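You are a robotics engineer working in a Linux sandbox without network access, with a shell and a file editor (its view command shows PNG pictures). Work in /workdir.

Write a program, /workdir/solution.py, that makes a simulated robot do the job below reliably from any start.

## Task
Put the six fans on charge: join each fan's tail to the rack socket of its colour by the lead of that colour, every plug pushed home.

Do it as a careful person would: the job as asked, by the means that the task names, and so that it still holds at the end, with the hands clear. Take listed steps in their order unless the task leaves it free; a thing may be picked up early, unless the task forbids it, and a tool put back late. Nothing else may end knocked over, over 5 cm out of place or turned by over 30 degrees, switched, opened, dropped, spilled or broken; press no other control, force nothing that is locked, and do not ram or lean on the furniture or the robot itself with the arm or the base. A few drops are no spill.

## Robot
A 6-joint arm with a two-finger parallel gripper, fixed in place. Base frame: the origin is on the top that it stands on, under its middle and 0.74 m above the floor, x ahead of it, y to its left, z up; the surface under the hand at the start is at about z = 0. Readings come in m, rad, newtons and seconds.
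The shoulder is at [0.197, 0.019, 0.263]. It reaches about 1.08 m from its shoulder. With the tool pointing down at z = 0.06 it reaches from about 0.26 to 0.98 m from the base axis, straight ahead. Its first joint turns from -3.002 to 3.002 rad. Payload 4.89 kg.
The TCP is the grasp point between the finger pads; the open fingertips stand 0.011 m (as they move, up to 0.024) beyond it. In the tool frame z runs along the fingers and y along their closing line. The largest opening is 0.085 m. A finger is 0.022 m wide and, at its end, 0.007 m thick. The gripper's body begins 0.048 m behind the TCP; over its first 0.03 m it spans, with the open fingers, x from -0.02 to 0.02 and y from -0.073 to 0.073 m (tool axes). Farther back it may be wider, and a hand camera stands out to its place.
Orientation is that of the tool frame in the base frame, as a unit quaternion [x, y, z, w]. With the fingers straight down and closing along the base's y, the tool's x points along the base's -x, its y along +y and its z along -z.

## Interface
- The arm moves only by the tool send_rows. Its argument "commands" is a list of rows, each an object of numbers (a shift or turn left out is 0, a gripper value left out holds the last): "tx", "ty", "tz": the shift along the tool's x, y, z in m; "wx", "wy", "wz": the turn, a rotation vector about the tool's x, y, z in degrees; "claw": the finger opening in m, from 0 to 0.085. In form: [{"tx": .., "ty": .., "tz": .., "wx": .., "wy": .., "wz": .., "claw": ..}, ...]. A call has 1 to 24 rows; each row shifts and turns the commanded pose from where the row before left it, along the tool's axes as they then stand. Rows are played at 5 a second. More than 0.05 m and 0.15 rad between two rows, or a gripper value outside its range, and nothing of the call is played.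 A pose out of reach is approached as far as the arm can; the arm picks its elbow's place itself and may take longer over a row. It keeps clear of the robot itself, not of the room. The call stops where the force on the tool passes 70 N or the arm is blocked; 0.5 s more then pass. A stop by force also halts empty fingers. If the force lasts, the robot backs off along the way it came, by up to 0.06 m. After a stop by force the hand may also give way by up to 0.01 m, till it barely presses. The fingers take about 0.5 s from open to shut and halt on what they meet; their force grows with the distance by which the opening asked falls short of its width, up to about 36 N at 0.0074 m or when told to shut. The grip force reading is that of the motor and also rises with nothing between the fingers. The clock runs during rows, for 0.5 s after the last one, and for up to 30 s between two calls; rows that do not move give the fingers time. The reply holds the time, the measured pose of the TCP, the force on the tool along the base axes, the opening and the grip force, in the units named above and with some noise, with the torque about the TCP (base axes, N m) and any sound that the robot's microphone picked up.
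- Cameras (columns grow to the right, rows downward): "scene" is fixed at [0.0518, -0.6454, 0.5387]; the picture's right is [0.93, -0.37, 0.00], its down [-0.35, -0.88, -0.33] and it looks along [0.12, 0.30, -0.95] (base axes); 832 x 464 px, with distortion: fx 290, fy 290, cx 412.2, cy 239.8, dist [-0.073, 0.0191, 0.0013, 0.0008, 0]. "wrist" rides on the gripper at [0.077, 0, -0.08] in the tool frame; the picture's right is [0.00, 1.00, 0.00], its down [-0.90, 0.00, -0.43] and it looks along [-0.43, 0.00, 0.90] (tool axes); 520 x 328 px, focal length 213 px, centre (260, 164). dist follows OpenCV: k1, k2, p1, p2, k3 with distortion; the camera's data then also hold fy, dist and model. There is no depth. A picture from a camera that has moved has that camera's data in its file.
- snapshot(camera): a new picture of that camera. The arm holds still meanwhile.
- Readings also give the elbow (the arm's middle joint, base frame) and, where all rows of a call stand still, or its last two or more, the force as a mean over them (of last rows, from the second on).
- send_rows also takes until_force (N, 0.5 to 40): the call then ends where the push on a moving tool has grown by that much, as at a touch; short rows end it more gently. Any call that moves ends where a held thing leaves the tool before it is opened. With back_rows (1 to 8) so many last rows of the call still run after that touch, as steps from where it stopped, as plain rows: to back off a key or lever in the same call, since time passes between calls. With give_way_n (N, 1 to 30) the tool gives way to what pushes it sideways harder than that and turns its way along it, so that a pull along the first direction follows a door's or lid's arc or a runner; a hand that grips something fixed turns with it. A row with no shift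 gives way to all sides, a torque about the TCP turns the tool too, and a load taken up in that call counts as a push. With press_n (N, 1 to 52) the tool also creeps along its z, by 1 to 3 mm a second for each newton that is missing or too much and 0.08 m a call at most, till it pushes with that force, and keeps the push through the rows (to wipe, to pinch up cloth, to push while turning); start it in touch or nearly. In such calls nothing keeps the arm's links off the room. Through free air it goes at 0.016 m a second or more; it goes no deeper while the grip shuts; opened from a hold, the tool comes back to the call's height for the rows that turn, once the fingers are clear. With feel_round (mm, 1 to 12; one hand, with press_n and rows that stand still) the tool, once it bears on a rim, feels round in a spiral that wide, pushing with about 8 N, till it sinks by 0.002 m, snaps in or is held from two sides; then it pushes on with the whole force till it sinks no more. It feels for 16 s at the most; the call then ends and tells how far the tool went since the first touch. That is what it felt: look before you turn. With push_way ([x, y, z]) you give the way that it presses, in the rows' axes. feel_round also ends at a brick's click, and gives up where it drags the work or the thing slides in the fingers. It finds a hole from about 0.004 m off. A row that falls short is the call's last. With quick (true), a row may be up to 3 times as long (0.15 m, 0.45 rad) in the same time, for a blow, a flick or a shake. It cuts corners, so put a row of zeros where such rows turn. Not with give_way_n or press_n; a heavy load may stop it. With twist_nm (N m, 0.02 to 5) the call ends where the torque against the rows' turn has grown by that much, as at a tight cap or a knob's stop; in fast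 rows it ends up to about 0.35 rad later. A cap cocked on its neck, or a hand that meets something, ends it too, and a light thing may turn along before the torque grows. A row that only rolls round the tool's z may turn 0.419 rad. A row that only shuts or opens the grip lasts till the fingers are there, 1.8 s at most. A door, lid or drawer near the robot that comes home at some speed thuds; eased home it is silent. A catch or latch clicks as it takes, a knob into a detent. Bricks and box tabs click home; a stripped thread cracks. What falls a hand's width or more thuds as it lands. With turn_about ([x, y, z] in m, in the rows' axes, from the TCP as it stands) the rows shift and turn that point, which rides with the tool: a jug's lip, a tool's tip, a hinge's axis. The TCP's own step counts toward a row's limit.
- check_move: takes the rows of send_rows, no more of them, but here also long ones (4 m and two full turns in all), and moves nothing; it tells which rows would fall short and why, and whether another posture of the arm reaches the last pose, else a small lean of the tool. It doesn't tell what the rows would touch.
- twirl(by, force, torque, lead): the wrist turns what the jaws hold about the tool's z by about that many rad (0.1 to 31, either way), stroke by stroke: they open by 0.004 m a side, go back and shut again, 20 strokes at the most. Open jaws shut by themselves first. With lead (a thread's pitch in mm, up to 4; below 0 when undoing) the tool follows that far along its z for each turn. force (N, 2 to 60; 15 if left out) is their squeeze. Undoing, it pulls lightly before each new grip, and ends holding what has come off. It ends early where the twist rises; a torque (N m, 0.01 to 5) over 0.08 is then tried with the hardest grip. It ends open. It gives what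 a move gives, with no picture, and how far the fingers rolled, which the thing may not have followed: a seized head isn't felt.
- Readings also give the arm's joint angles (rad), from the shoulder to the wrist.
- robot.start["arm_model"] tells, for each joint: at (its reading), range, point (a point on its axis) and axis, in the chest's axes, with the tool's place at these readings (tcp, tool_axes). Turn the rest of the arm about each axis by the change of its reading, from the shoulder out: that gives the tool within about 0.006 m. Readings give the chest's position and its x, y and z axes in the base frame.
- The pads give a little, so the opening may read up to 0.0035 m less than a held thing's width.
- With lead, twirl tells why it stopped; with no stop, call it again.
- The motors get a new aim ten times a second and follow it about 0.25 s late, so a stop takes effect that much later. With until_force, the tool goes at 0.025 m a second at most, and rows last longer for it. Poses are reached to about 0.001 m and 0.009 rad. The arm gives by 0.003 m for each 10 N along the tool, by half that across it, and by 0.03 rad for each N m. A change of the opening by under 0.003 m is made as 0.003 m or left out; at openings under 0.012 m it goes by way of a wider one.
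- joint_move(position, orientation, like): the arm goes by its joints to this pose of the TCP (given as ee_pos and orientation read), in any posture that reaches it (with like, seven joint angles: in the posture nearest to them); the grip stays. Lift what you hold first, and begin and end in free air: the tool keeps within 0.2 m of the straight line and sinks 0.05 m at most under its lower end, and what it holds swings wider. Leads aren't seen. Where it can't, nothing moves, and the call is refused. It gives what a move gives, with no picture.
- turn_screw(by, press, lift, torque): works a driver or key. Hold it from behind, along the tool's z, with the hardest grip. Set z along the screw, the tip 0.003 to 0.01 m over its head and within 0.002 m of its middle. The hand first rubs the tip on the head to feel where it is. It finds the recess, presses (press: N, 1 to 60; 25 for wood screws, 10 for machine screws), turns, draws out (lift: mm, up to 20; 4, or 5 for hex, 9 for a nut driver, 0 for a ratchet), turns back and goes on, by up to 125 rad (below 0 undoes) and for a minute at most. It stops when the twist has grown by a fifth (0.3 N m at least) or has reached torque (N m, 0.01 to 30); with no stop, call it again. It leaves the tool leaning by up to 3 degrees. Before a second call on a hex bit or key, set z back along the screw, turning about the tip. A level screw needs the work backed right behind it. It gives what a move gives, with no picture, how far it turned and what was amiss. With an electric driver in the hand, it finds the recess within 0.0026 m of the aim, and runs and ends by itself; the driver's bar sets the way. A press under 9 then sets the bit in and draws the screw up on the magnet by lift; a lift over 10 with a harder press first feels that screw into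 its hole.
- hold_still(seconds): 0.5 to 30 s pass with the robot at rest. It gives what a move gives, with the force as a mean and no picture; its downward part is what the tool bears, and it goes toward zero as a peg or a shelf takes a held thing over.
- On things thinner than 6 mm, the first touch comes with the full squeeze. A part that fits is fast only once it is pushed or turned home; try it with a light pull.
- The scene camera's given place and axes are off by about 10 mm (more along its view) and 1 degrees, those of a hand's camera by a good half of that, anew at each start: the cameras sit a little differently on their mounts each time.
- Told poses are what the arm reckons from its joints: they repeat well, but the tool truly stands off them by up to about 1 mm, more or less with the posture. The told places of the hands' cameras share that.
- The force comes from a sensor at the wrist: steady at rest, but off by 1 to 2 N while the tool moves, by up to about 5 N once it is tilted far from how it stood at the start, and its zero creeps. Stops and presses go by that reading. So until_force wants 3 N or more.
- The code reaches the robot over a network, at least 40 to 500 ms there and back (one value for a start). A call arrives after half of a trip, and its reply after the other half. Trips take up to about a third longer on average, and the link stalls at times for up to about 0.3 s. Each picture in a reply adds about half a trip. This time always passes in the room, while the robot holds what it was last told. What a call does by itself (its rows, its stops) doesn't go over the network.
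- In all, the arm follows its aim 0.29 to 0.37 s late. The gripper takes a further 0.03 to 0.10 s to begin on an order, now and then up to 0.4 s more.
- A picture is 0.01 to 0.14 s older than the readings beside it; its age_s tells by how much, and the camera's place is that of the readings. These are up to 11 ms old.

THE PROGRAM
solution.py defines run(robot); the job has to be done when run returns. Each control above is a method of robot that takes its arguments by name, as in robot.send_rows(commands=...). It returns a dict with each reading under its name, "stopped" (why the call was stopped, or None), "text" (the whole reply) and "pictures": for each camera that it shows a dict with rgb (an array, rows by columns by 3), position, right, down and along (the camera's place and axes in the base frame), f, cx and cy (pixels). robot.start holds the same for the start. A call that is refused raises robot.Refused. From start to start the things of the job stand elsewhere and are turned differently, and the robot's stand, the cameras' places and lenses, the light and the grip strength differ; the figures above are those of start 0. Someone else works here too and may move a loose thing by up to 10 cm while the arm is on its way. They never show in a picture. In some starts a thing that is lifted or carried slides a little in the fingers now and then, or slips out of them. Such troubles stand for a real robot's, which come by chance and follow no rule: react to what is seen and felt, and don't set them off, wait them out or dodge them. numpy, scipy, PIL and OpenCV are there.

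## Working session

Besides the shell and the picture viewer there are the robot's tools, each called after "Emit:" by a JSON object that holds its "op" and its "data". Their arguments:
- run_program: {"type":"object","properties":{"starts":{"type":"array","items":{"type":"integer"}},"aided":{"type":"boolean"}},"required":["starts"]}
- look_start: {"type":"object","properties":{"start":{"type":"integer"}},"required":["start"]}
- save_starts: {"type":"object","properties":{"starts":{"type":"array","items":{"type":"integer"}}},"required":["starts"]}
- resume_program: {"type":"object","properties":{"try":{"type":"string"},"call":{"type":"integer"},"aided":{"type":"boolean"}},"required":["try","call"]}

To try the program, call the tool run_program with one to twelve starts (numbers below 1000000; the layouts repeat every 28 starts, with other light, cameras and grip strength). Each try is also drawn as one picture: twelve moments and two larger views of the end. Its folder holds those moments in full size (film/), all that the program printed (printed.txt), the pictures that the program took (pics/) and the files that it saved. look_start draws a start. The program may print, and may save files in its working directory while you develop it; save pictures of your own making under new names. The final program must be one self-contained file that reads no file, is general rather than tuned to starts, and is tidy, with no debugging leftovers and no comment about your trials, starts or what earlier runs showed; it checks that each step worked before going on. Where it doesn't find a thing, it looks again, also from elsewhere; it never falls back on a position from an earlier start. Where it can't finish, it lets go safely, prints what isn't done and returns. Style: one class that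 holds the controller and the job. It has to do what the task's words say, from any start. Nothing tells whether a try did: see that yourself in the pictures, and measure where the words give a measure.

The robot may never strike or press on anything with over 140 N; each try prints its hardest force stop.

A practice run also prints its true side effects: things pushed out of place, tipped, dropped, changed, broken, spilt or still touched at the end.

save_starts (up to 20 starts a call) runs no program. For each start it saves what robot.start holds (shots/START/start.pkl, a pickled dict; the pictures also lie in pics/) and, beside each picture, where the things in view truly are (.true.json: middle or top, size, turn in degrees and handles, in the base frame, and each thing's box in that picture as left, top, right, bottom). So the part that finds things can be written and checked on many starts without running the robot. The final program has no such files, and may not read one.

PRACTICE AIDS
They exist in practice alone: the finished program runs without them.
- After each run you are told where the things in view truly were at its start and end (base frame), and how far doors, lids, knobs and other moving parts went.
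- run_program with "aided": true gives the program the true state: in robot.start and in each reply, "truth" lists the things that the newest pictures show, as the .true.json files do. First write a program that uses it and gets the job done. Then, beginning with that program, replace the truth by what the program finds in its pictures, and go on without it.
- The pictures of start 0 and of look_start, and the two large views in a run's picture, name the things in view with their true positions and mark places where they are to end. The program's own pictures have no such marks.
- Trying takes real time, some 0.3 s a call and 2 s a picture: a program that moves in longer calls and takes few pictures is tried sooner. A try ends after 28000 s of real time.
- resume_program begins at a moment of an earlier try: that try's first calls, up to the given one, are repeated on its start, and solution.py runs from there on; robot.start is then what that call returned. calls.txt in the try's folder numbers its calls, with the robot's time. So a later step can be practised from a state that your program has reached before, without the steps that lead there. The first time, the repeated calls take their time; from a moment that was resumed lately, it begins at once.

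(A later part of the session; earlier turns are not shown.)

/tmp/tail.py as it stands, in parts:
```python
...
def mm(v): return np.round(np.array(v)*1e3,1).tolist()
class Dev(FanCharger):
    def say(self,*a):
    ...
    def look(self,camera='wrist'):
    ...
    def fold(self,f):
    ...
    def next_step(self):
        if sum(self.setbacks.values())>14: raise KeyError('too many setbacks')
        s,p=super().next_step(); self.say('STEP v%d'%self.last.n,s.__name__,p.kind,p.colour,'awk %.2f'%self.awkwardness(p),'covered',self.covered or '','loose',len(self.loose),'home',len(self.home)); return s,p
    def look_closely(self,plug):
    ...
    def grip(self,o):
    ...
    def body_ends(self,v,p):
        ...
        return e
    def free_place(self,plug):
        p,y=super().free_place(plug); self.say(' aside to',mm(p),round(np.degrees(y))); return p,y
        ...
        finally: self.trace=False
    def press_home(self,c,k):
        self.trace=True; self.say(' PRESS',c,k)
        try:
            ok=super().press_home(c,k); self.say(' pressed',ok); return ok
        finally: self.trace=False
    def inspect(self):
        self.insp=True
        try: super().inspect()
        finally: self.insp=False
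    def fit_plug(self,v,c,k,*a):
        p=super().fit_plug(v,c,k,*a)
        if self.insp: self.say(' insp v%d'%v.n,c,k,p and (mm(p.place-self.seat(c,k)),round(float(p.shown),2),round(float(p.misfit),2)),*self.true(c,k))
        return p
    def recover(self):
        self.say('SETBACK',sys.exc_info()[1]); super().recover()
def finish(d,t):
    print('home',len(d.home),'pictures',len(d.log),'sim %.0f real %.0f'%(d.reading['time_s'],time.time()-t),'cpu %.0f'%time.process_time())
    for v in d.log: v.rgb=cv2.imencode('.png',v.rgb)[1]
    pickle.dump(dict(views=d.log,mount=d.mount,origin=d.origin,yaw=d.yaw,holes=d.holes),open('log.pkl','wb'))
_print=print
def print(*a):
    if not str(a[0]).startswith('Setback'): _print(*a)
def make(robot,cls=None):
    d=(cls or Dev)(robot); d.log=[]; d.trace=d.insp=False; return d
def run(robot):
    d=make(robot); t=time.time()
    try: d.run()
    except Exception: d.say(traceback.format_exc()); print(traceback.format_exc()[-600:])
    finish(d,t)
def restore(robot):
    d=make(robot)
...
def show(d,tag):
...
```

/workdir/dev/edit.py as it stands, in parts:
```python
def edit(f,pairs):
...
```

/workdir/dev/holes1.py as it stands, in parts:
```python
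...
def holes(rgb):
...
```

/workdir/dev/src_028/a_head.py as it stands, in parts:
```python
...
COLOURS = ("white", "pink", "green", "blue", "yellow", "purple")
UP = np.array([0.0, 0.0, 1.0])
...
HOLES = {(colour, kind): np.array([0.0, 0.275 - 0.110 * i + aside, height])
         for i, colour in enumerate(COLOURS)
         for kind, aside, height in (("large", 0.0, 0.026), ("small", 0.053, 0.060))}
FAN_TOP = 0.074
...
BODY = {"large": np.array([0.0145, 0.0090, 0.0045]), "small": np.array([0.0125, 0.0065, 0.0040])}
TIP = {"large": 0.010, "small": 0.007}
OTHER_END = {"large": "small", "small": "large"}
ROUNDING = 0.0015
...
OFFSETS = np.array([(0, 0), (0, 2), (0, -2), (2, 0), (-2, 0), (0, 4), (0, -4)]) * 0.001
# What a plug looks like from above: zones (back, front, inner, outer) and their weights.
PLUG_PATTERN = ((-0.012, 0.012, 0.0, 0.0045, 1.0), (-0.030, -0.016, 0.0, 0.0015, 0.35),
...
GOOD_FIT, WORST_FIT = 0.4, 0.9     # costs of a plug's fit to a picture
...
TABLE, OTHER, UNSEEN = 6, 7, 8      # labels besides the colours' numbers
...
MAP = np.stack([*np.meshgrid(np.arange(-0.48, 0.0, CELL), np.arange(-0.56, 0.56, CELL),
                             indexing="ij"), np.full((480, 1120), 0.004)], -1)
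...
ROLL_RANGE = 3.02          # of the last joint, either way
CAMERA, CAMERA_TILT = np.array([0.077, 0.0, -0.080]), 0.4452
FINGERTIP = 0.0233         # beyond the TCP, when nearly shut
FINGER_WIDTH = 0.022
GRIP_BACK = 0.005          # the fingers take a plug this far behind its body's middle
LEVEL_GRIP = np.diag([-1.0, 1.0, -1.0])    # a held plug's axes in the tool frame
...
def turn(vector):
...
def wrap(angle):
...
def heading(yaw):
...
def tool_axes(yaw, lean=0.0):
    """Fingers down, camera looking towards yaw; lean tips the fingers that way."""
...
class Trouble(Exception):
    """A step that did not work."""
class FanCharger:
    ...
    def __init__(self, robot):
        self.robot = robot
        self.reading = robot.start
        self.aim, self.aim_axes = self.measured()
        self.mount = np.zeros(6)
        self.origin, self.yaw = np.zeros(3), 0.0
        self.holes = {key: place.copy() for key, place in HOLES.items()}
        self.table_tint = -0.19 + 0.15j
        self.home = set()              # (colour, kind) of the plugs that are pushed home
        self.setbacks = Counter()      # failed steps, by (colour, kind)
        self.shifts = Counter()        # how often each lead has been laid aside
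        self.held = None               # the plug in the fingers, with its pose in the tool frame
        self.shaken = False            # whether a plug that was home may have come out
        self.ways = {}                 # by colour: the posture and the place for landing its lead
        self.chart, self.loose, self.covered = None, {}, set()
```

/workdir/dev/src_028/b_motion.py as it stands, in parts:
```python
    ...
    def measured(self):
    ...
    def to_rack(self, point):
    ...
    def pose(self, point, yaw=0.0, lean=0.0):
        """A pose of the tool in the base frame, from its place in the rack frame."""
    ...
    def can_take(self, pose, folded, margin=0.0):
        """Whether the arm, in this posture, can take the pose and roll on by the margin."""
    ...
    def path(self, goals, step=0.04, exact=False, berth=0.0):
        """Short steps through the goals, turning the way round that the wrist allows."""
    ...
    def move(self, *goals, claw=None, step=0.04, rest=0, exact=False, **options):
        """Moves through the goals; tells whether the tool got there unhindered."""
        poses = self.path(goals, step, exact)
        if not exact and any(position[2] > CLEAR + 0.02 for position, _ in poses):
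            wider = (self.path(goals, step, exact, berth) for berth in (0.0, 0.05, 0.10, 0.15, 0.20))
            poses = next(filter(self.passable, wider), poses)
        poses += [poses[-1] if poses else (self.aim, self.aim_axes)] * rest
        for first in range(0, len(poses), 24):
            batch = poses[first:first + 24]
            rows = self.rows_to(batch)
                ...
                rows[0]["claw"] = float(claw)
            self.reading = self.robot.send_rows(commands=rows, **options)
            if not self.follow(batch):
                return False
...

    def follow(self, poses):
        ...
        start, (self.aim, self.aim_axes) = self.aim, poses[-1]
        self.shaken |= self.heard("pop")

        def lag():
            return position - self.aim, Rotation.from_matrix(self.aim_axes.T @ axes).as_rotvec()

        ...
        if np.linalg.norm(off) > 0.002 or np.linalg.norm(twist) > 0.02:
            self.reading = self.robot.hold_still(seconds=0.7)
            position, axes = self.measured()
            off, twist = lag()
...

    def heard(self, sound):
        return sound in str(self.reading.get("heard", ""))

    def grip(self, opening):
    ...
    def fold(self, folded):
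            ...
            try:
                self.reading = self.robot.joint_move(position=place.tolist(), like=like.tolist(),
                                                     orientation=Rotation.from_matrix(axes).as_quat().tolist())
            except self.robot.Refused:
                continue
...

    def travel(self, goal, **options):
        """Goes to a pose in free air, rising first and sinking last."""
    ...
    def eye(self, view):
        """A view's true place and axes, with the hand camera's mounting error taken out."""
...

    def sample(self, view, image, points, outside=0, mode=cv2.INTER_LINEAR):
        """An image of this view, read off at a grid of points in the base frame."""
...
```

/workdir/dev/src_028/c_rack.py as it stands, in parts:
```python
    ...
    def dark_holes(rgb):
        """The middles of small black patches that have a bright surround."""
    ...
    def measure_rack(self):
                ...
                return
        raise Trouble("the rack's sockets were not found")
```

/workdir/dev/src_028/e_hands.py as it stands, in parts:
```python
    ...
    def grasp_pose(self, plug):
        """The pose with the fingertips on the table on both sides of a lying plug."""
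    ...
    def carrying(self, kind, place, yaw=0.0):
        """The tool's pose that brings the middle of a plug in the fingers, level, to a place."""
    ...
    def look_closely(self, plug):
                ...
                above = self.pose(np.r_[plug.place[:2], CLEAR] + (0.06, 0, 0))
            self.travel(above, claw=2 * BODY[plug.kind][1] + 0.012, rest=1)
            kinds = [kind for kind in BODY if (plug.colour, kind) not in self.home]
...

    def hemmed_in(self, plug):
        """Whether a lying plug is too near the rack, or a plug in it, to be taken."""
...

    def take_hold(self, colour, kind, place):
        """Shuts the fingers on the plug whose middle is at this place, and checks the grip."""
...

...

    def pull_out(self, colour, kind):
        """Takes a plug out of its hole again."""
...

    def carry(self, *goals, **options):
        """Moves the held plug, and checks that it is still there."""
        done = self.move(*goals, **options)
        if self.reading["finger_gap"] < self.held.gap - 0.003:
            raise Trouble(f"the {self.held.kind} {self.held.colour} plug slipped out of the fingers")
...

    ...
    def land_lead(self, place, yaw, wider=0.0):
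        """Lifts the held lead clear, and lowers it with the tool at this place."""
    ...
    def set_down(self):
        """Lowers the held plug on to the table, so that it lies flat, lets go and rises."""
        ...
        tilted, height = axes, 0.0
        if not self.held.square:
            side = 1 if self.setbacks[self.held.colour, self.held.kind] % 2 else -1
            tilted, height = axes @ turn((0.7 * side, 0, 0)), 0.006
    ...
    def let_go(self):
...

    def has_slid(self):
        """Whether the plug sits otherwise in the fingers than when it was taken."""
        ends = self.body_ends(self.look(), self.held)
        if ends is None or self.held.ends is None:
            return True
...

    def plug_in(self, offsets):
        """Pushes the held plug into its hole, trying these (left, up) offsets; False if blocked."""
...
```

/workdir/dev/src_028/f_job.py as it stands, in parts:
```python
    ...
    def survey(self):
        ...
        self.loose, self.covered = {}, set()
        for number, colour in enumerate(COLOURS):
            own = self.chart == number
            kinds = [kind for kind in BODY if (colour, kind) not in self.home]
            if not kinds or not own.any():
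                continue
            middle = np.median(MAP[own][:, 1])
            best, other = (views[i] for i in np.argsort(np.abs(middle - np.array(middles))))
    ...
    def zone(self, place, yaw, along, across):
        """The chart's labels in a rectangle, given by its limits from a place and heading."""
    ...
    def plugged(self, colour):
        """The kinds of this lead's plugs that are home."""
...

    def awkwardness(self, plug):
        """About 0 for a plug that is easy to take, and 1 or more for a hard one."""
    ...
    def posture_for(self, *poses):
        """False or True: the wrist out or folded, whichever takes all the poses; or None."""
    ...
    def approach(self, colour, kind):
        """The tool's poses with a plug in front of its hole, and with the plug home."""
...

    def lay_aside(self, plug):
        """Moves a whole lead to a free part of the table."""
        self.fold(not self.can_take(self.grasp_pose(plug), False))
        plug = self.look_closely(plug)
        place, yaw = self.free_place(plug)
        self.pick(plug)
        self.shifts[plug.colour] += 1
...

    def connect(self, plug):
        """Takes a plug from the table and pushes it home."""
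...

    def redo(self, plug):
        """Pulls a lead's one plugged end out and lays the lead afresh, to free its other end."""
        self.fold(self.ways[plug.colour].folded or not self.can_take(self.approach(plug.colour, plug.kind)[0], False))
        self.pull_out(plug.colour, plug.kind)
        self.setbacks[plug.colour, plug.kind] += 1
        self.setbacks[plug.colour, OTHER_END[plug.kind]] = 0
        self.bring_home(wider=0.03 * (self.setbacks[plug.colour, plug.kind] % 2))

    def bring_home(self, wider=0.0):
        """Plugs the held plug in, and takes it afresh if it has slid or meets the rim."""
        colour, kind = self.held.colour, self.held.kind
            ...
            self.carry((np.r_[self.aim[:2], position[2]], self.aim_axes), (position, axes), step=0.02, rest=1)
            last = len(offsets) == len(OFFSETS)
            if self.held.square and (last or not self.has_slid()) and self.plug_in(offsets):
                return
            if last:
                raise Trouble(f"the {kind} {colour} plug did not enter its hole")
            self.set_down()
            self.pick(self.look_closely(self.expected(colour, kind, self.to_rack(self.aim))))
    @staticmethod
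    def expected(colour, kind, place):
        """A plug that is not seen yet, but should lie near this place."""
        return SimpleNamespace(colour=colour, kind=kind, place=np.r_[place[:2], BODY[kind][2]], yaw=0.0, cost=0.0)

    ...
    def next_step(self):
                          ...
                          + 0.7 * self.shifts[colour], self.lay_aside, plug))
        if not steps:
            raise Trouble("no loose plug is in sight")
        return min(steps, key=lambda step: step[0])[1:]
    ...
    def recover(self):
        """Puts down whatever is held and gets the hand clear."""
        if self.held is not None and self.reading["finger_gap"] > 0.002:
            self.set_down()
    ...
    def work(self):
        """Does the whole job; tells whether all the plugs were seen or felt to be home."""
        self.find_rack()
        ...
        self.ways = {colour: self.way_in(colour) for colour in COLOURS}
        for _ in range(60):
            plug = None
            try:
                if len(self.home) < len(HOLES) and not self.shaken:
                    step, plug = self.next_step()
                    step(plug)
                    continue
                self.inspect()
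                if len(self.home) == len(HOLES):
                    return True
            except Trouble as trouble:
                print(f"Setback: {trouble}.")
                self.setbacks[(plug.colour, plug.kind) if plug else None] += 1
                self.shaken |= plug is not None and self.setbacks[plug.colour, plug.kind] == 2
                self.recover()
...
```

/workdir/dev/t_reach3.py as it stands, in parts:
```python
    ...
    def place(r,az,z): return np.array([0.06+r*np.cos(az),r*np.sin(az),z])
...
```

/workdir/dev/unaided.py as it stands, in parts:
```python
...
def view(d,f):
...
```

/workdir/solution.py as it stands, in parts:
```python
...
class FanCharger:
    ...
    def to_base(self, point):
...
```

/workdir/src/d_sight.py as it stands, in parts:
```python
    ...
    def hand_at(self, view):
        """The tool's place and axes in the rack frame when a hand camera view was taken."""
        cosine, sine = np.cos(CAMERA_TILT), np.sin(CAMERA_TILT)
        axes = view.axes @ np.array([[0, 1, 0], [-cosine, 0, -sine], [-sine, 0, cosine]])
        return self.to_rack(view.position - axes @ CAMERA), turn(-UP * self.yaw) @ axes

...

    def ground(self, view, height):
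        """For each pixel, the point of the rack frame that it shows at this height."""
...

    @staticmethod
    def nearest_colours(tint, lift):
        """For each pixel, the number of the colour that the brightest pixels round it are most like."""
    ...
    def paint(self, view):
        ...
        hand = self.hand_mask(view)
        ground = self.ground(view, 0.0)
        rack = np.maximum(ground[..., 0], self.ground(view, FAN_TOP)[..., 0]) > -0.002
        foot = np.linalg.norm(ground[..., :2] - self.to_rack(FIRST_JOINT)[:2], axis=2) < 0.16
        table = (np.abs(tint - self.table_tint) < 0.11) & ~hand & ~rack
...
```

```bash
cd /workdir && cp -r src dev/src_030 && cat dev/edit.py && python3 - <<'E'
import sys; sys.path.insert(0,'dev')
from edit import edit
edit('src/a_head.py',[
('''# What a plug looks like from above''','''# How the hand goes round, (left, up), while it jiggles a plug that sticks in its hole.
JIGGLE = np.array([(0, 0), (0, 4), (0, -4), (2.5, 1), (-2.5, 1)]) * 0.001
# What a plug looks like from above'''),
('''CAMERA, CAMERA_TILT = np.array([0.077, 0.0, -0.080]), 0.4452
''','''CAMERA = np.array([0.077, 0.0, -0.080])
CAMERA_AXES = Rotation.from_euler("zy", (np.pi / 2, -0.4452)).as_matrix()    # right, down, along
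'''),
('''        self.shaken = False            # whether''','''        self.snapped = False           # whether the plug that is being pushed has snapped home
        self.shaken = False            # whether'''),
])
edit('src/b_motion.py',[
('''            self.reading = self.robot.send_rows(commands=rows, **options)
''','''            self.take_in(self.robot.send_rows(commands=rows, **options))
'''),
('''        self.shaken |= self.heard("pop")

''','''
'''),
('''            self.reading = self.robot.hold_still(seconds=0.7)
''','''            self.take_in(self.robot.hold_still(seconds=0.7))
'''),
('''    def heard(self, sound):
        return sound in str(self.reading.get("heard", ""))
''','''    def take_in(self, reading):
        """Keeps a reply, and notes the sounds of plugs going home and coming out."""
        self.reading, heard = reading, str(reading.get("heard", ""))
        self.snapped |= "snap" in heard
        self.shaken |= "pop" in heard
'''),
('''                self.reading = self.robot.joint_move(position=place.tolist(), like=like.tolist(),
                                                     orientation=Rotation.from_matrix(axes).as_quat().tolist())
''','''                self.take_in(self.robot.joint_move(position=place.tolist(), like=like.tolist(),
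                                                   orientation=Rotation.from_matrix(axes).as_quat().tolist()))
'''),
('''    def sample(self, view''','''    def cast(self, view, pixels, height):
        """The points of the rack frame, at this height, that a hand camera view's pixels show."""
        position, axes = self.eye(view)
        flat = (pixels - view.centre) / view.focal
        rays = flat @ axes[:, :2].T + axes[:, 2]
        drop = self.origin[2] + height - position[2]
        return self.to_rack(position + rays * drop / np.minimum(rays[..., 2:], -0.05))

    def sample(self, view'''),
])
edit('src/c_rack.py',[
('''        raise Trouble("the rack's sockets were not found")
''','''        raise Trouble("the rack's sockets were not found")

    def sight_hole(self, view, key):
        """Corrects a hole's place from a near view, since a firm push can shift the rack a little."""
        hole = self.holes[key]
        for seen in self.cast(view, self.dark_holes(view.rgb), hole[2]):
            if np.all(np.abs(seen - hole)[:2] < (0.012, 0.004)):
                self.holes[key] = seen
'''),
])
edit('src/d_sight.py',[
('''        cosine, sine = np.cos(CAMERA_TILT), np.sin(CAMERA_TILT)
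        axes = view.axes @ np.array([[0, 1, 0], [-cosine, 0, -sine], [-sine, 0, cosine]])
''','''        axes = view.axes @ CAMERA_AXES.T
'''),
(('    def ground(self, view, height):','    @staticmethod\n    def nearest_colours'),''),
('''        ground = self.ground(view, 0.0)
        rack = np.maximum(ground[..., 0], self.ground(view, FAN_TOP)[..., 0]) > -0.002
''','''        pixels = np.dstack(np.indices(level.shape)[::-1])
        ground = self.cast(view, pixels, 0.0)
        rack = np.maximum(ground[..., 0], self.cast(view, pixels, FAN_TOP)[..., 0]) > -0.002
'''),
])
E
python3 - <<'E'
import numpy as np
from scipy.spatial.transform import Rotation
print(Rotation.from_euler("zy", (np.pi / 2, -0.4452)).as_matrix().T.round(3))
E
grep -n "def nearest_colours" -B4 src/d_sight.py
```

```text
def edit(f,pairs):
    f='/workdir/'+f; s=open(f).read()
    for a,b in pairs:
        if isinstance(a,tuple):
            i=s.index(a[0]); j=s.index(a[1],i) if a[1] else len(s); s=s[:i]+b+s[j:]
        else:
            assert s.count(a)==1,(f,a,s.count(a)); s=s.replace(a,b)
    open(f,'w').write(s)
[[ 0.     1.     0.   ]
 [-0.903  0.    -0.431]
 [-0.431  0.     0.903]]
21-                cv2.fillConvexPoly(mask, cv2.convexHull(np.round(pixels).astype(np.int32)), 1)
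22-        return mask > 0
23-
24-    @staticmethod
25:    def nearest_colours(tint, lift):
```

```bash
cd /workdir && python3 - <<'E'
import sys; sys.path.insert(0,'dev')
from edit import edit
edit('src/a_head.py',[
('''        self.held = None               # the plug''','''        self.doubts = Counter()        # how often each plug that was home has not looked so
        self.held = None               # the plug'''),
])
edit('src/e_hands.py',[
(('    def pull_out(self, colour, kind):','    def carry(self'),'''    def pull_out(self, key):
        """Takes a plug out of its hole again."""
        (colour, kind), seat, shaken = key, self.seat(*key), self.shaken
        if not self.travel(self.carrying(kind, seat), claw=2 * BODY[kind][1] + 0.012, rest=1):
            raise Trouble("the hand did not get to the plug")
        self.home.discard(key)
        self.take_hold(colour, kind, seat)
        pulled = self.move(self.pushing(key, -0.014), step=0.002, until_force=38, exact=True)
        if not pulled or self.reading["finger_gap"] < self.held.gap - 0.003:
            self.home.add(key)
            self.shaken = True
            self.let_go()
            raise Trouble(f"the {kind} {colour} plug would not come out")
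        self.shaken = shaken
        self.carry(self.pushing(key, -0.035), step=0.01, exact=True)

'''),
('''    def has_slid(self):
        """Whether the plug sits otherwise in the fingers than when it was taken."""
        ends = self.body_ends(self.look(), self.held)
''','''    def has_slid(self, view):
        """Whether the plug sits otherwise in the fingers than when it was taken."""
        ends = self.body_ends(view, self.held)
'''),
(('    def plug_in(self, offsets):',None),'''    def pushing(self, key, depth, offset=(0.0, 0.0)):
        """The tool's pose with a plug's tip this deep in its hole; empty fingers are at its shoulders."""
        kind = key[1]
        place = self.seat(*key) + (depth - TIP[kind], *offset)
        if self.held is None:
            place += (GRIP_BACK - BODY[kind][0] - FINGER_WIDTH / 2, 0.0, -0.001)
        return self.carrying(kind, place)

    def depth(self, key):
        """How deep the tip of the plug that is being pushed is in its hole."""
        return (self.measured()[0] - self.pushing(key, 0.0)[0]) @ heading(self.yaw)

    def push(self, key, offset, force):
        """Pushes a plug in with this force, and eases off."""
        self.move(self.pushing(key, TIP[key[1]] + 0.022, offset), step=0.0016, until_force=force, exact=True)
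        if not self.reading["stopped"]:
            self.move(self.pushing(key, self.depth(key), offset), step=0.004, exact=True)

    def jiggle(self, key, offset, strains):
        """Works a plug in that sticks; the strains are how far the yielding arm aims beyond it."""
        depth = self.depth(key)
        for strain, shift in product(strains, JIGGLE):
            if not self.move(self.pushing(key, depth + strain, offset + shift), step=0.0016, exact=True):
                break
            if self.snapped:
                break
        self.move(self.pushing(key, self.depth(key), offset), step=0.004, exact=True)

    def plug_in(self, offsets):
        """Pushes the held plug in, trying these (left, up) offsets; if it does not snap, backs it out."""
        key, self.snapped = (self.held.colour, self.held.kind), False
        for offset in offsets:
            self.carry(self.pushing(key, -0.005, offset), step=0.015, rest=1, exact=True)
            self.push(key, offset, 22)
            if not self.snapped and self.depth(key) > 0.0016:
                self.jiggle(key, offset, (0.010, 0.014))
            if self.snapped:
                self.push(key, offset, 20)
            if self.snapped or self.depth(key) > 0.0035:
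                self.let_go()
                if not self.snapped:
                    self.press_home(key)
                if self.snapped:
                    self.home.add(key)
                else:
                    self.pull_out(key)
                return key in self.home
            self.carry(self.pushing(key, -0.005, offset), step=0.005, exact=True)
        self.carry(self.pushing(key, -0.04), step=0.015, exact=True)
        return False

    def press_home(self, key):
        """Pushes a plug that is part way in by its shoulders, which leaves it free to line up."""
        if not self.travel(self.pushing(key, -0.002), claw=0.028):
            raise Trouble("the hand did not get behind the plug")
        self.grip(0.008)
        self.push(key, OFFSETS[0], 22)
        if not self.snapped and self.depth(key) < TIP[key[1]] + 0.004:
            self.jiggle(key, OFFSETS[0], (0.010, 0.015, 0.020))
        self.move(self.pushing(key, self.depth(key) - 0.003), step=0.004, exact=True)
        self.grip(0.017)
        self.let_go()
'''),
])
edit('src/f_job.py',[
(('    def redo(self, plug):','    def bring_home'),'''    def redo(self, plug):
        """Pulls a plug out and plugs it in anew; a lead's only plugged end is thus laid afresh."""
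        key = plug.colour, plug.kind
        self.fold(self.ways[plug.colour].folded or not self.can_take(self.approach(*key)[0], False))
        self.pull_out(key)
        self.setbacks[key] += 1
        self.setbacks[plug.colour, OTHER_END[plug.kind]] = 0
        self.bring_home(wider=0.03 * (self.setbacks[key] % 2))

'''),
('''            last = len(offsets) == len(OFFSETS)
            if self.held.square and (last or not self.has_slid()) and self.plug_in(offsets):
                return
            if last:
                raise Trouble(f"the {kind} {colour} plug did not enter its hole")
''','''            view, last = self.look(), len(offsets) == len(OFFSETS)
            self.sight_hole(view, (colour, kind))
            if self.held.square and (last or not self.has_slid(view)) and self.plug_in(offsets):
                return
            if last:
                raise Trouble(f"the {kind} {colour} plug did not go home")
'''),
(('    def inspect(self):','    def recover(self):'),'''    def inspect(self):
        """Looks at the plugs that went home from above; tells which are gone or stand out of the row."""
        self.fold(False)
        fronts, doubtful = {}, []
        eye = turn(-UP * self.yaw) @ tool_axes(self.yaw) @ (CAMERA + CAMERA_AXES @ self.mount[:3])
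        for pair in (COLOURS[:2], COLOURS[2:4], COLOURS[4:]):
            keys = [(colour, kind) for colour in pair for kind in self.plugged(colour)]
            if not keys:
                continue
            x, y, _ = np.mean([self.holes[key] for key in keys], axis=0)
            self.travel(self.pose((x - 0.009, y, 0.21) - eye), claw=0.085, rest=1)
            view = self.look()
            for key in keys:
                plug = self.fit_plug(view, *key, self.seat(*key), np.eye(3), (0.004, 0.001, 0.0005, 0.01, 0.01, 0.01))
                if plug is None or plug.shown < 0.4:
                    doubtful.append(key)
                else:
                    fronts[key] = plug.place[:2] + (BODY[plug.kind][0], 0.0)
        if fronts:
            x, y = np.array(list(fronts.values())).T
            gaps = least_squares(lambda row: row[0] + row[1] * y - x, (0.0, 0.0), loss="soft_l1", f_scale=0.0002).fun
            doubtful += [key for key, gap in zip(fronts, gaps) if gap > 0.0017]
        return [key for key in doubtful if self.doubts[key] < 2]

'''),
(('        for _ in range(60):','            except Trouble as trouble:\n                print(f"Setback'),'''        for _ in range(60):
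            plug = None
            try:
                doubtful = self.inspect() if self.shaken or len(self.home) == len(HOLES) else []
                self.shaken = len(doubtful) > 1
                if doubtful:
                    self.doubts[doubtful[0]] += 1
                    step, plug = self.redo, self.expected(*doubtful[0], self.seat(*doubtful[0]))
                elif len(self.home) < len(HOLES):
                    step, plug = self.next_step()
                else:
                    return True
                step(plug)
'''),
('"""Does the whole job; tells whether all the plugs were seen or felt to be home."""','"""Does the whole job; tells whether it got as far as the last look at all the plugs."""'),
])
edit('dev/t_dev.py',[
(('    def press_home(self,c,k):','    def inspect(self):'),'''    def press_home(self,key):
        self.say(' PRESS',*key); super().press_home(key); self.say(' pressed',self.snapped)
    def jiggle(self,key,*a):
        self.say(' JIGGLE',*key,mm(self.depth(key))); super().jiggle(key,*a); self.say(' jiggled',self.snapped,mm(self.depth(key)))
    def pull_out(self,key):
        self.say(' PULL',*key); t=self.trace; self.trace=True
        try: super().pull_out(key)
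        finally: self.trace=t
    def sight_hole(self,v,key):
        h=self.holes[key]; super().sight_hole(v,key); e=self.holes[key]-h
        if np.abs(e).max()>0.0012 or not e.any(): self.say(' HOLE',*key,mm(e))
'''),
('''        try: super().inspect()
''','''        try:
            r=super().inspect()
            if r: self.say('DOUBT',r)
            return r
'''),
])
E
cat dev/s.py; cat > /tmp/x.py <<'E'
def run(robot):
    d,seat=restore(robot); d.home={(c,k) for c in COLOURS[:4] for k in BODY}
    d.sight_hole(d.look(),('purple','large'))
    _print(d.plug_in(OFFSETS[:1]), d.inspect())
    d.redo(d.expected('blue','small',d.seat('blue','small'))); d.redo(d.expected('white','large',d.seat('white','large'))); _print(d.inspect(),len(d.home))
    _print(open('dev.txt').read()[-10:])
E
cat dev/t_dev.py dev/t_res.py /tmp/x.py > /tmp/tail.py; bash dev/build.sh /tmp/tail.py
```

```text
# summary of the anomalies in runs whose names start with the argument
import sys,glob,re
for pat in sys.argv[1:]:
  for d in sorted(glob.glob(f'/workdir/runs/{pat}*')):
    try: L=open(d+'/dev.txt').read().splitlines()
    except Exception: print(d,'no trace'); continue
    print('==',d.split('/')[-1],open(d+'/printed.txt').read().strip().splitlines()[-1],'| aside',sum('lay_aside' in l for l in L),'folds',sum(' fold ' in l for l in L),'impass',sum('impassable' in l for l in L),'lag',sum('LAG' in l for l in L))
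    step=""; shown=None; ins=[]; n=0
    for l in L:
        odd=False
        if 'STEP' in l: step=l; odd='redo' in l or float(re.search(r'awk (\S+)',l).group(1))>0.5
        elif ' ends ' in l:
            m=re.search(r'ends v\d+ \[\s*(\S+)\s+(\S+)\s*\]',l)
            odd=not m or abs(float(m[1])+float(m[2]))>2.4 or abs(float(m[1])-float(m[2]))>3.2
        elif ' seen ' in l:
            m=re.search(r'\[(\S+), (\S+), \S+\] (\S+) (\w+).*cost (\S+)( TRUE \[(\S+), (\S+), \S+\] (\S+) (\S+))?',l)
            odd=m[4]=='edge' or float(m[5])>0.3
            if m[6]: odd|=abs(float(m[1])-float(m[7]))>2.5 or abs(float(m[2])-float(m[8]))>2.5 or abs(float(m[3])-float(m[9]))>6 or abs(float(m[10])-90)>7
        elif ' insp ' in l:
            m=re.search(r'\(\[(\S+),',l); ins.append(float(m[1]) if m else -99)
        else: odd=any(k in l for k in ('DROP','SETBACK','BLOCKED','SHORT','PRESS','pressed','heard','Error','File'))
        if odd:
            if step!=shown and l!=step and n<26: print(step[:60])
            shown=step; n+=1; n<=26 and print(l[:170])
    print('   insp',ins)
```

Emit:
{"op": "resume_program", "data": {"try": "030_start2001", "call": 299}}

```text
start 2001: the program ran to its end; ended at 540 s after 50 calls; force stops 0; side effects: none; picture: runs/034_start2001/film.png
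truly, at the start (base frame, m): white lead middle [0.7, -0.11, 0.003]; small white plug middle [0.719, -0.187, 0.004], turned 175.0 degrees; large white plug middle [0.667, -0.181, 0.005], turned 174.0 degrees; pink lead middle [0.82, -0.183, 0.002]; small pink plug middle [0.832, -0.261, 0.004], turned 170.0 degrees; large pink plug middle [0.78, -0.251, 0.005], turned 170.0 degrees; green lead middle [0.508, -0.155, 0.002]; small green plug middle [0.511, -0.234, 0.004], turned 163.0 degrees; large green plug middle [0.46, -0.218, 0.005], turned 163.0 degrees; blue lead middle [0.653, -0.188, 0.002]; small blue plug middle [0.682, -0.262, 0.004], turned -178.0 degrees; large blue plug middle [0.629, -0.264, 0.005], turned -178.0 degrees; yellow lead middle [0.306, -0.091, 0.003]; small yellow plug middle [0.338, -0.164, 0.005], turned -176.0 degrees; large yellow plug middle [0.284, -0.167, 0.005], turned -175.0 degrees; purple lead middle [0.332, -0.147, 0.002]
truly, at the end (base frame, m): white lead middle [0.806, -0.219, 0.028]; small white plug middle [0.829, -0.29, 0.06], turned -179.0 degrees; large white plug middle [0.776, -0.29, 0.027], turned -179.0 degrees; pink lead middle [0.695, -0.221, 0.027]; small pink plug middle [0.719, -0.292, 0.06], turned -179.0 degrees; large pink plug middle [0.666, -0.292, 0.027], turned -179.0 degrees; green lead middle [0.585, -0.222, 0.029]; small green plug middle [0.609, -0.294, 0.06], turned -179.0 degrees; large green plug middle [0.556, -0.294, 0.026], turned -179.0 degrees; blue lead middle [0.475, -0.224, 0.028]; small blue plug middle [0.499, -0.295, 0.06], turned -179.0 degrees; large blue plug middle [0.446, -0.295, 0.027], turned -179.0 degrees; yellow lead middle [0.442, -0.031, 0.004]; small yellow plug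 middle [0.44, -0.114, 0.006], turned 162.0 degrees; large yellow plug middle [0.402, -0.089, 0.005], turned 171.0 degrees; purple lead middle [0.224, -0.202, 0.008]
True []
[] 9
08, 0.05)
```

```bash
cd /workdir && cut -c1-130 runs/034_start2001/dev.txt
```

```text
 460    push [-25.2, -274.8, 44.3] F [-9.0, -0.6, 18.4] gap 0.0181 stopped in row 10 
 460  JIGGLE purple large 4.3
 462    push [-23.4, -274.6, 43.6] F [-22.4, -1.3, 1.6] gap 0.0181 None 
 463    push [-22.6, -274.9, 43.7] F [-16.8, 1.7, -12.1] gap 0.0181 None 
 465    push [-22.8, -274.9, 43.3] F [-25.4, 0.1, 13.0] gap 0.0181 None 
 467    push [-22.5, -274.5, 43.5] F [-19.6, -7.7, -1.9] gap 0.0181 None 
 469    push [-22.6, -275.0, 43.5] F [-18.8, 8.3, -2.6] gap 0.0181 None 
 470    push [-20.2, -274.9, 43.5] F [-25.9, 3.6, 0.6] gap 0.0181 None 
 472    push [-19.8, -275.0, 44.0] F [-19.2, 3.9, -11.9] gap 0.0181 None snap
 473    push [-20.0, -275.0, 43.5] F [0.9, 2.8, -5.1] gap 0.0181 None 
 473  jiggled True 9.6
 475    push [-19.8, -275.0, 43.8] F [-2.5, 0.0, -2.5] gap 0.0181 stopped in row 7: 
 482  insp v1 white large ([-1.0, -0.2, -0.1], 1.14, 0.06)
 482  insp v1 white small ([-0.8, -0.0, -0.1], 1.22, 0.05)
 482  insp v1 pink large ([-0.7, -0.2, 0.2], 1.24, 0.1)
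 482  insp v1 pink small ([-0.4, -0.4, 0.3], 1.09, 0.11)
 485  insp v2 green large ([-0.7, -0.1, 0.1], 1.1, 0.07)
 485  insp v2 green small ([-0.5, 0.1, 0.1], 1.19, 0.07)
 485  insp v2 blue large ([-1.3, -1.0, -0.0], 1.24, 0.03)
 485  insp v2 blue small ([-0.8, 0.1, -0.1], 1.06, 0.04)
 488  insp v3 purple large ([-1.4, -0.0, 0.1], 1.11, 0.05)
 488  PULL blue small
 493  grip z 79.3 gap 0.0132 36.8
 496   heard pop [-0.3, 0.0, 0.5] [-38.0, -1.5, 78.6]
 499  ends v5 [-0.3  0.5]
 505    push [-17.4, -1.5, 79.4] F [-1.5, -0.4, 0.7] gap 0.0127 stopped in row 16 snap
 507    push [-17.4, -1.5, 79.4] F [-2.5, 0.4, -0.2] gap 0.0127 stopped in row 6: 
 510  PULL white large
 514  grip z 44.7 gap 0.0181 36.9
 518   heard pop [0.4, 0.4, 0.6] [-42.8, 274.9, 44.7]
 521  ends v7 [-0.  1.]
 527    push [-18.9, 275.6, 44.9] F [-2.1, 0.1, 0.2] gap 0.0181 stopped in row 18 snap
 529    push [-18.9, 275.6, 44.8] F [-2.5, 0.9, 0.4] gap 0.0181 stopped in row 7: 
 534  insp v8 white large ([-0.4, -0.0, -0.1], 1.09, 0.06)
 534  insp v8 white small ([-0.9, 0.0, -0.1], 1.2, 0.06)
 534  insp v8 pink large ([-0.8, -0.2, 0.3], 1.23, 0.09)
 534  insp v8 pink small ([-0.7, -0.5, 0.3], 1.06, 0.11)
 537  insp v9 green large ([-0.9, 0.1, 0.1], 1.13, 0.07)
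 537  insp v9 green small ([-0.7, 0.2, 0.1], 1.17, 0.08)
 537  insp v9 blue large ([-1.5, -0.8, -0.1], 1.25, 0.04)
 537  insp v9 blue small ([-1.1, -0.1, -0.1], 1.07, 0.04)
 540  insp v10 purple large ([-1.3, -0.1, 0.1], 1.08, 0.05)
```

```bash
cd /workdir && python3 - <<'E'
import sys; sys.path.insert(0,'dev')
from edit import edit
edit('src/e_hands.py',[
(('    def take_hold(self','    def pull_out('),'''    def take_hold(self, colour, kind, place, anyhow=False):
        """Shuts the fingers on the plug whose middle is at this place, and checks the grip."""
        gap = self.grip(0.0)
        square, on_edge = abs(gap - 2 * BODY[kind][1]) < 0.0016, abs(gap - 2 * BODY[kind][2]) < 0.002
        if not (square or on_edge or anyhow and gap > LEAST_GAP):
            raise Trouble(f"the fingers did not shut on the {kind} {colour} plug")
        position, axes = self.measured()
        self.held = SimpleNamespace(colour=colour, kind=kind, gap=gap, square=square, on_edge=on_edge, ends=None,
                                    place=(self.to_base(place) - position) @ axes * (1, 0, 1))
        if square:
            self.held.ends = self.body_ends(self.look(), self.held)

    def holding(self):
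        """Whether what was taken is still in the fingers."""
        return self.held is not None and self.reading["finger_gap"] > max(self.held.gap - 0.003, LEAST_GAP)

    def pick(self, plug, anyhow=False):
        """Takes a lying plug by the sides of its body; anyhow: any hold on its lead will do."""
        position, axes = self.grasp_pose(plug)
        if self.hemmed_in(plug) or not self.can_take((position, axes), self.folded):
            raise Trouble(f"the {plug.kind} {plug.colour} plug is out of reach")
        if not self.travel((position + 0.016 * UP, axes), claw=OPENING[plug.kind]):
            raise Trouble("the hand did not get to the plug")
        self.move((position - 0.002 * UP, axes), step=0.003, until_force=5, exact=True)
        touch = self.measured()[0]
        if touch[2] > position[2] + 0.0055:
            raise Trouble("a finger came down on something")
        self.move((np.r_[position[:2], touch[2] + 0.0011], axes), exact=True)
        self.take_hold(plug.colour, plug.kind, np.r_[plug.place[:2], BODY[plug.kind][2]], anyhow)

'''),
('claw=2 * BODY[plug.kind][1] + 0.012, rest=1','claw=OPENING[plug.kind], rest=1'),
('claw=2 * BODY[kind][1] + 0.012, rest=1','claw=OPENING[kind], rest=1'),
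('''        if not pulled or self.reading["finger_gap"] < self.held.gap - 0.003:''','''        if not (pulled and self.holding()):'''),
('''        if self.reading["finger_gap"] < self.held.gap - 0.003:''','''        if not self.holding():'''),
('''        if not self.held.square:
            side''','''        if self.held.on_edge:
            side'''),
])
edit('src/a_head.py',[
('''OTHER_END =''','''OPENING = {kind: 2 * half[1] + 0.012 for kind, half in BODY.items()}    # of the fingers, to take one
OTHER_END ='''),
('''GRIP_BACK = 0.005 ''','''LEAST_GAP = 0.001          # between fingers that hold anything
GRIP_BACK = 0.005 '''),
])
edit('src/f_job.py',[
(('    def lay_aside(self, plug):','    def connect(self'),'''    def lay_aside(self, plug, by_cord=False):
        """Moves a whole lead to a free part of the table."""
        self.fold(not self.can_take(self.grasp_pose(plug), False))
        if not by_cord:
            plug = self.look_closely(plug)
        place, yaw = self.free_place(plug)
        self.pick(plug, anyhow=by_cord or self.setbacks[plug.colour, plug.kind] > 0)
        self.shifts[plug.colour] += not by_cord
        self.land_lead(np.r_[place[:2], 0.045], yaw)
        self.set_down()

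    def untangle(self, plug):
        """Lays a lead aside by a free stretch of its cord, for when its plugs cannot be taken."""
        colour = plug.colour
        self.shifts[colour] += 1
        spots, stretches = MAP[self.chart == COLOURS.index(colour)], []
        for spot in spots[::15]:
            near = spots[np.linalg.norm(spots - spot, axis=1) < 0.012]
            x, y, _ = np.linalg.svd(near - near.mean(0), full_matrices=False)[2][0]
            cord = self.expected(colour, "small", near.mean(0), wrap(2 * np.arctan2(y, x)) / 2)
            if len(near) > 40 and self.takeable(cord):
                crowding = np.mean(self.beside(cord, 0.005, 0.022) != TABLE)
                stretches.append((crowding + 0.01 * np.cos(100 * spot[:2].sum() + 2 * self.shifts[colour]), cord))
        if not stretches:
            raise Trouble(f"the {colour} lead is out of reach")
        self.lay_aside(min(stretches, key=lambda stretch: stretch[0])[1], by_cord=True)
        for kind in BODY:
            self.setbacks[colour, kind] = 0

'''),
(('    def awkwardness(self, plug):','    def free_place('),'''    def beside(self, plug, near, far):
        """The chart's labels where the fingers come down, between these distances from a plug's axis."""
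        return np.hstack([self.zone(plug.place, plug.yaw, (-0.017, 0.007), across)
                          for across in ((near, far), (-far, -near))])

    def takeable(self, plug):
        return not self.hemmed_in(plug) and self.posture_for(self.grasp_pose(plug)) is not None

    def awkwardness(self, plug):
        """About 0 for a plug that is easy to take, and 1 or more for a hard one."""
        width = BODY[plug.kind][1]
        crowding = np.mean(self.beside(plug, width + 0.005, width + 0.015) < TABLE)
        return (min(1.0, 8 * crowding) + 1.2 * (plug.colour in self.covered) + 1.0 * (plug.cost > GOOD_FIT)
                + 0.7 * self.setbacks[plug.colour, plug.kind] + 10.0 * (not self.takeable(plug)))

'''),
('''    def expected(colour, kind, place):''','''    def expected(colour, kind, place, yaw=0.0):'''),
('BODY[kind][2]], yaw=0.0, cost=0.0)','BODY[kind][2]], yaw=yaw, cost=0.0)'),
('''        if not steps:
''','''        for number, colour in enumerate(COLOURS):
            if not self.plugged(colour) and (self.chart == number).sum() > 300:
                steps.append((3.2 + 1.2 * (colour in self.covered) + 0.7 * self.shifts[colour], self.untangle,
                              self.expected(colour, "small", MAP[self.chart == number].mean(0))))
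        if not steps:
'''),
('''        if self.held is not None and self.reading["finger_gap"] > 0.002:''','''        if self.held is not None and self.reading["finger_gap"] > LEAST_GAP:'''),
('''            plug = self.look_closely(plug)
        self.pick(plug)
        self.bring_home()''','''            plug = self.look_closely(plug)
        self.pick(plug, anyhow=self.setbacks[plug.colour, plug.kind] > 1)
        self.bring_home()'''),
])
edit('dev/t_dev.py',[("values())>14","values())>24")])
edit('dev/s.py',[("'PRESS','pressed'","'PRESS','pressed','JIGGLE','jiggled','PULL','HOLE','DOUBT'"),("odd='redo' in l or","odd='redo' in l or 'untangle' in l or")])
E
grep -h "grip z" runs/02[3-9]*/dev.txt | awk '{print $6}' | sort -n | uniq -c | head -12
cat dev/t_dev.py dev/t_drop.py > /tmp/tail.py; bash dev/build.sh /tmp/tail.py; python3 -m py_compile solution.py
```

```text
      3 0.008
     91 0.0127
     36 0.0128
     63 0.0129
     36 0.013
      2 0.0131
     32 0.0132
     16 0.0133
      1 0.0135
      1 0.0137
      1 0.014
      1 0.0144
```

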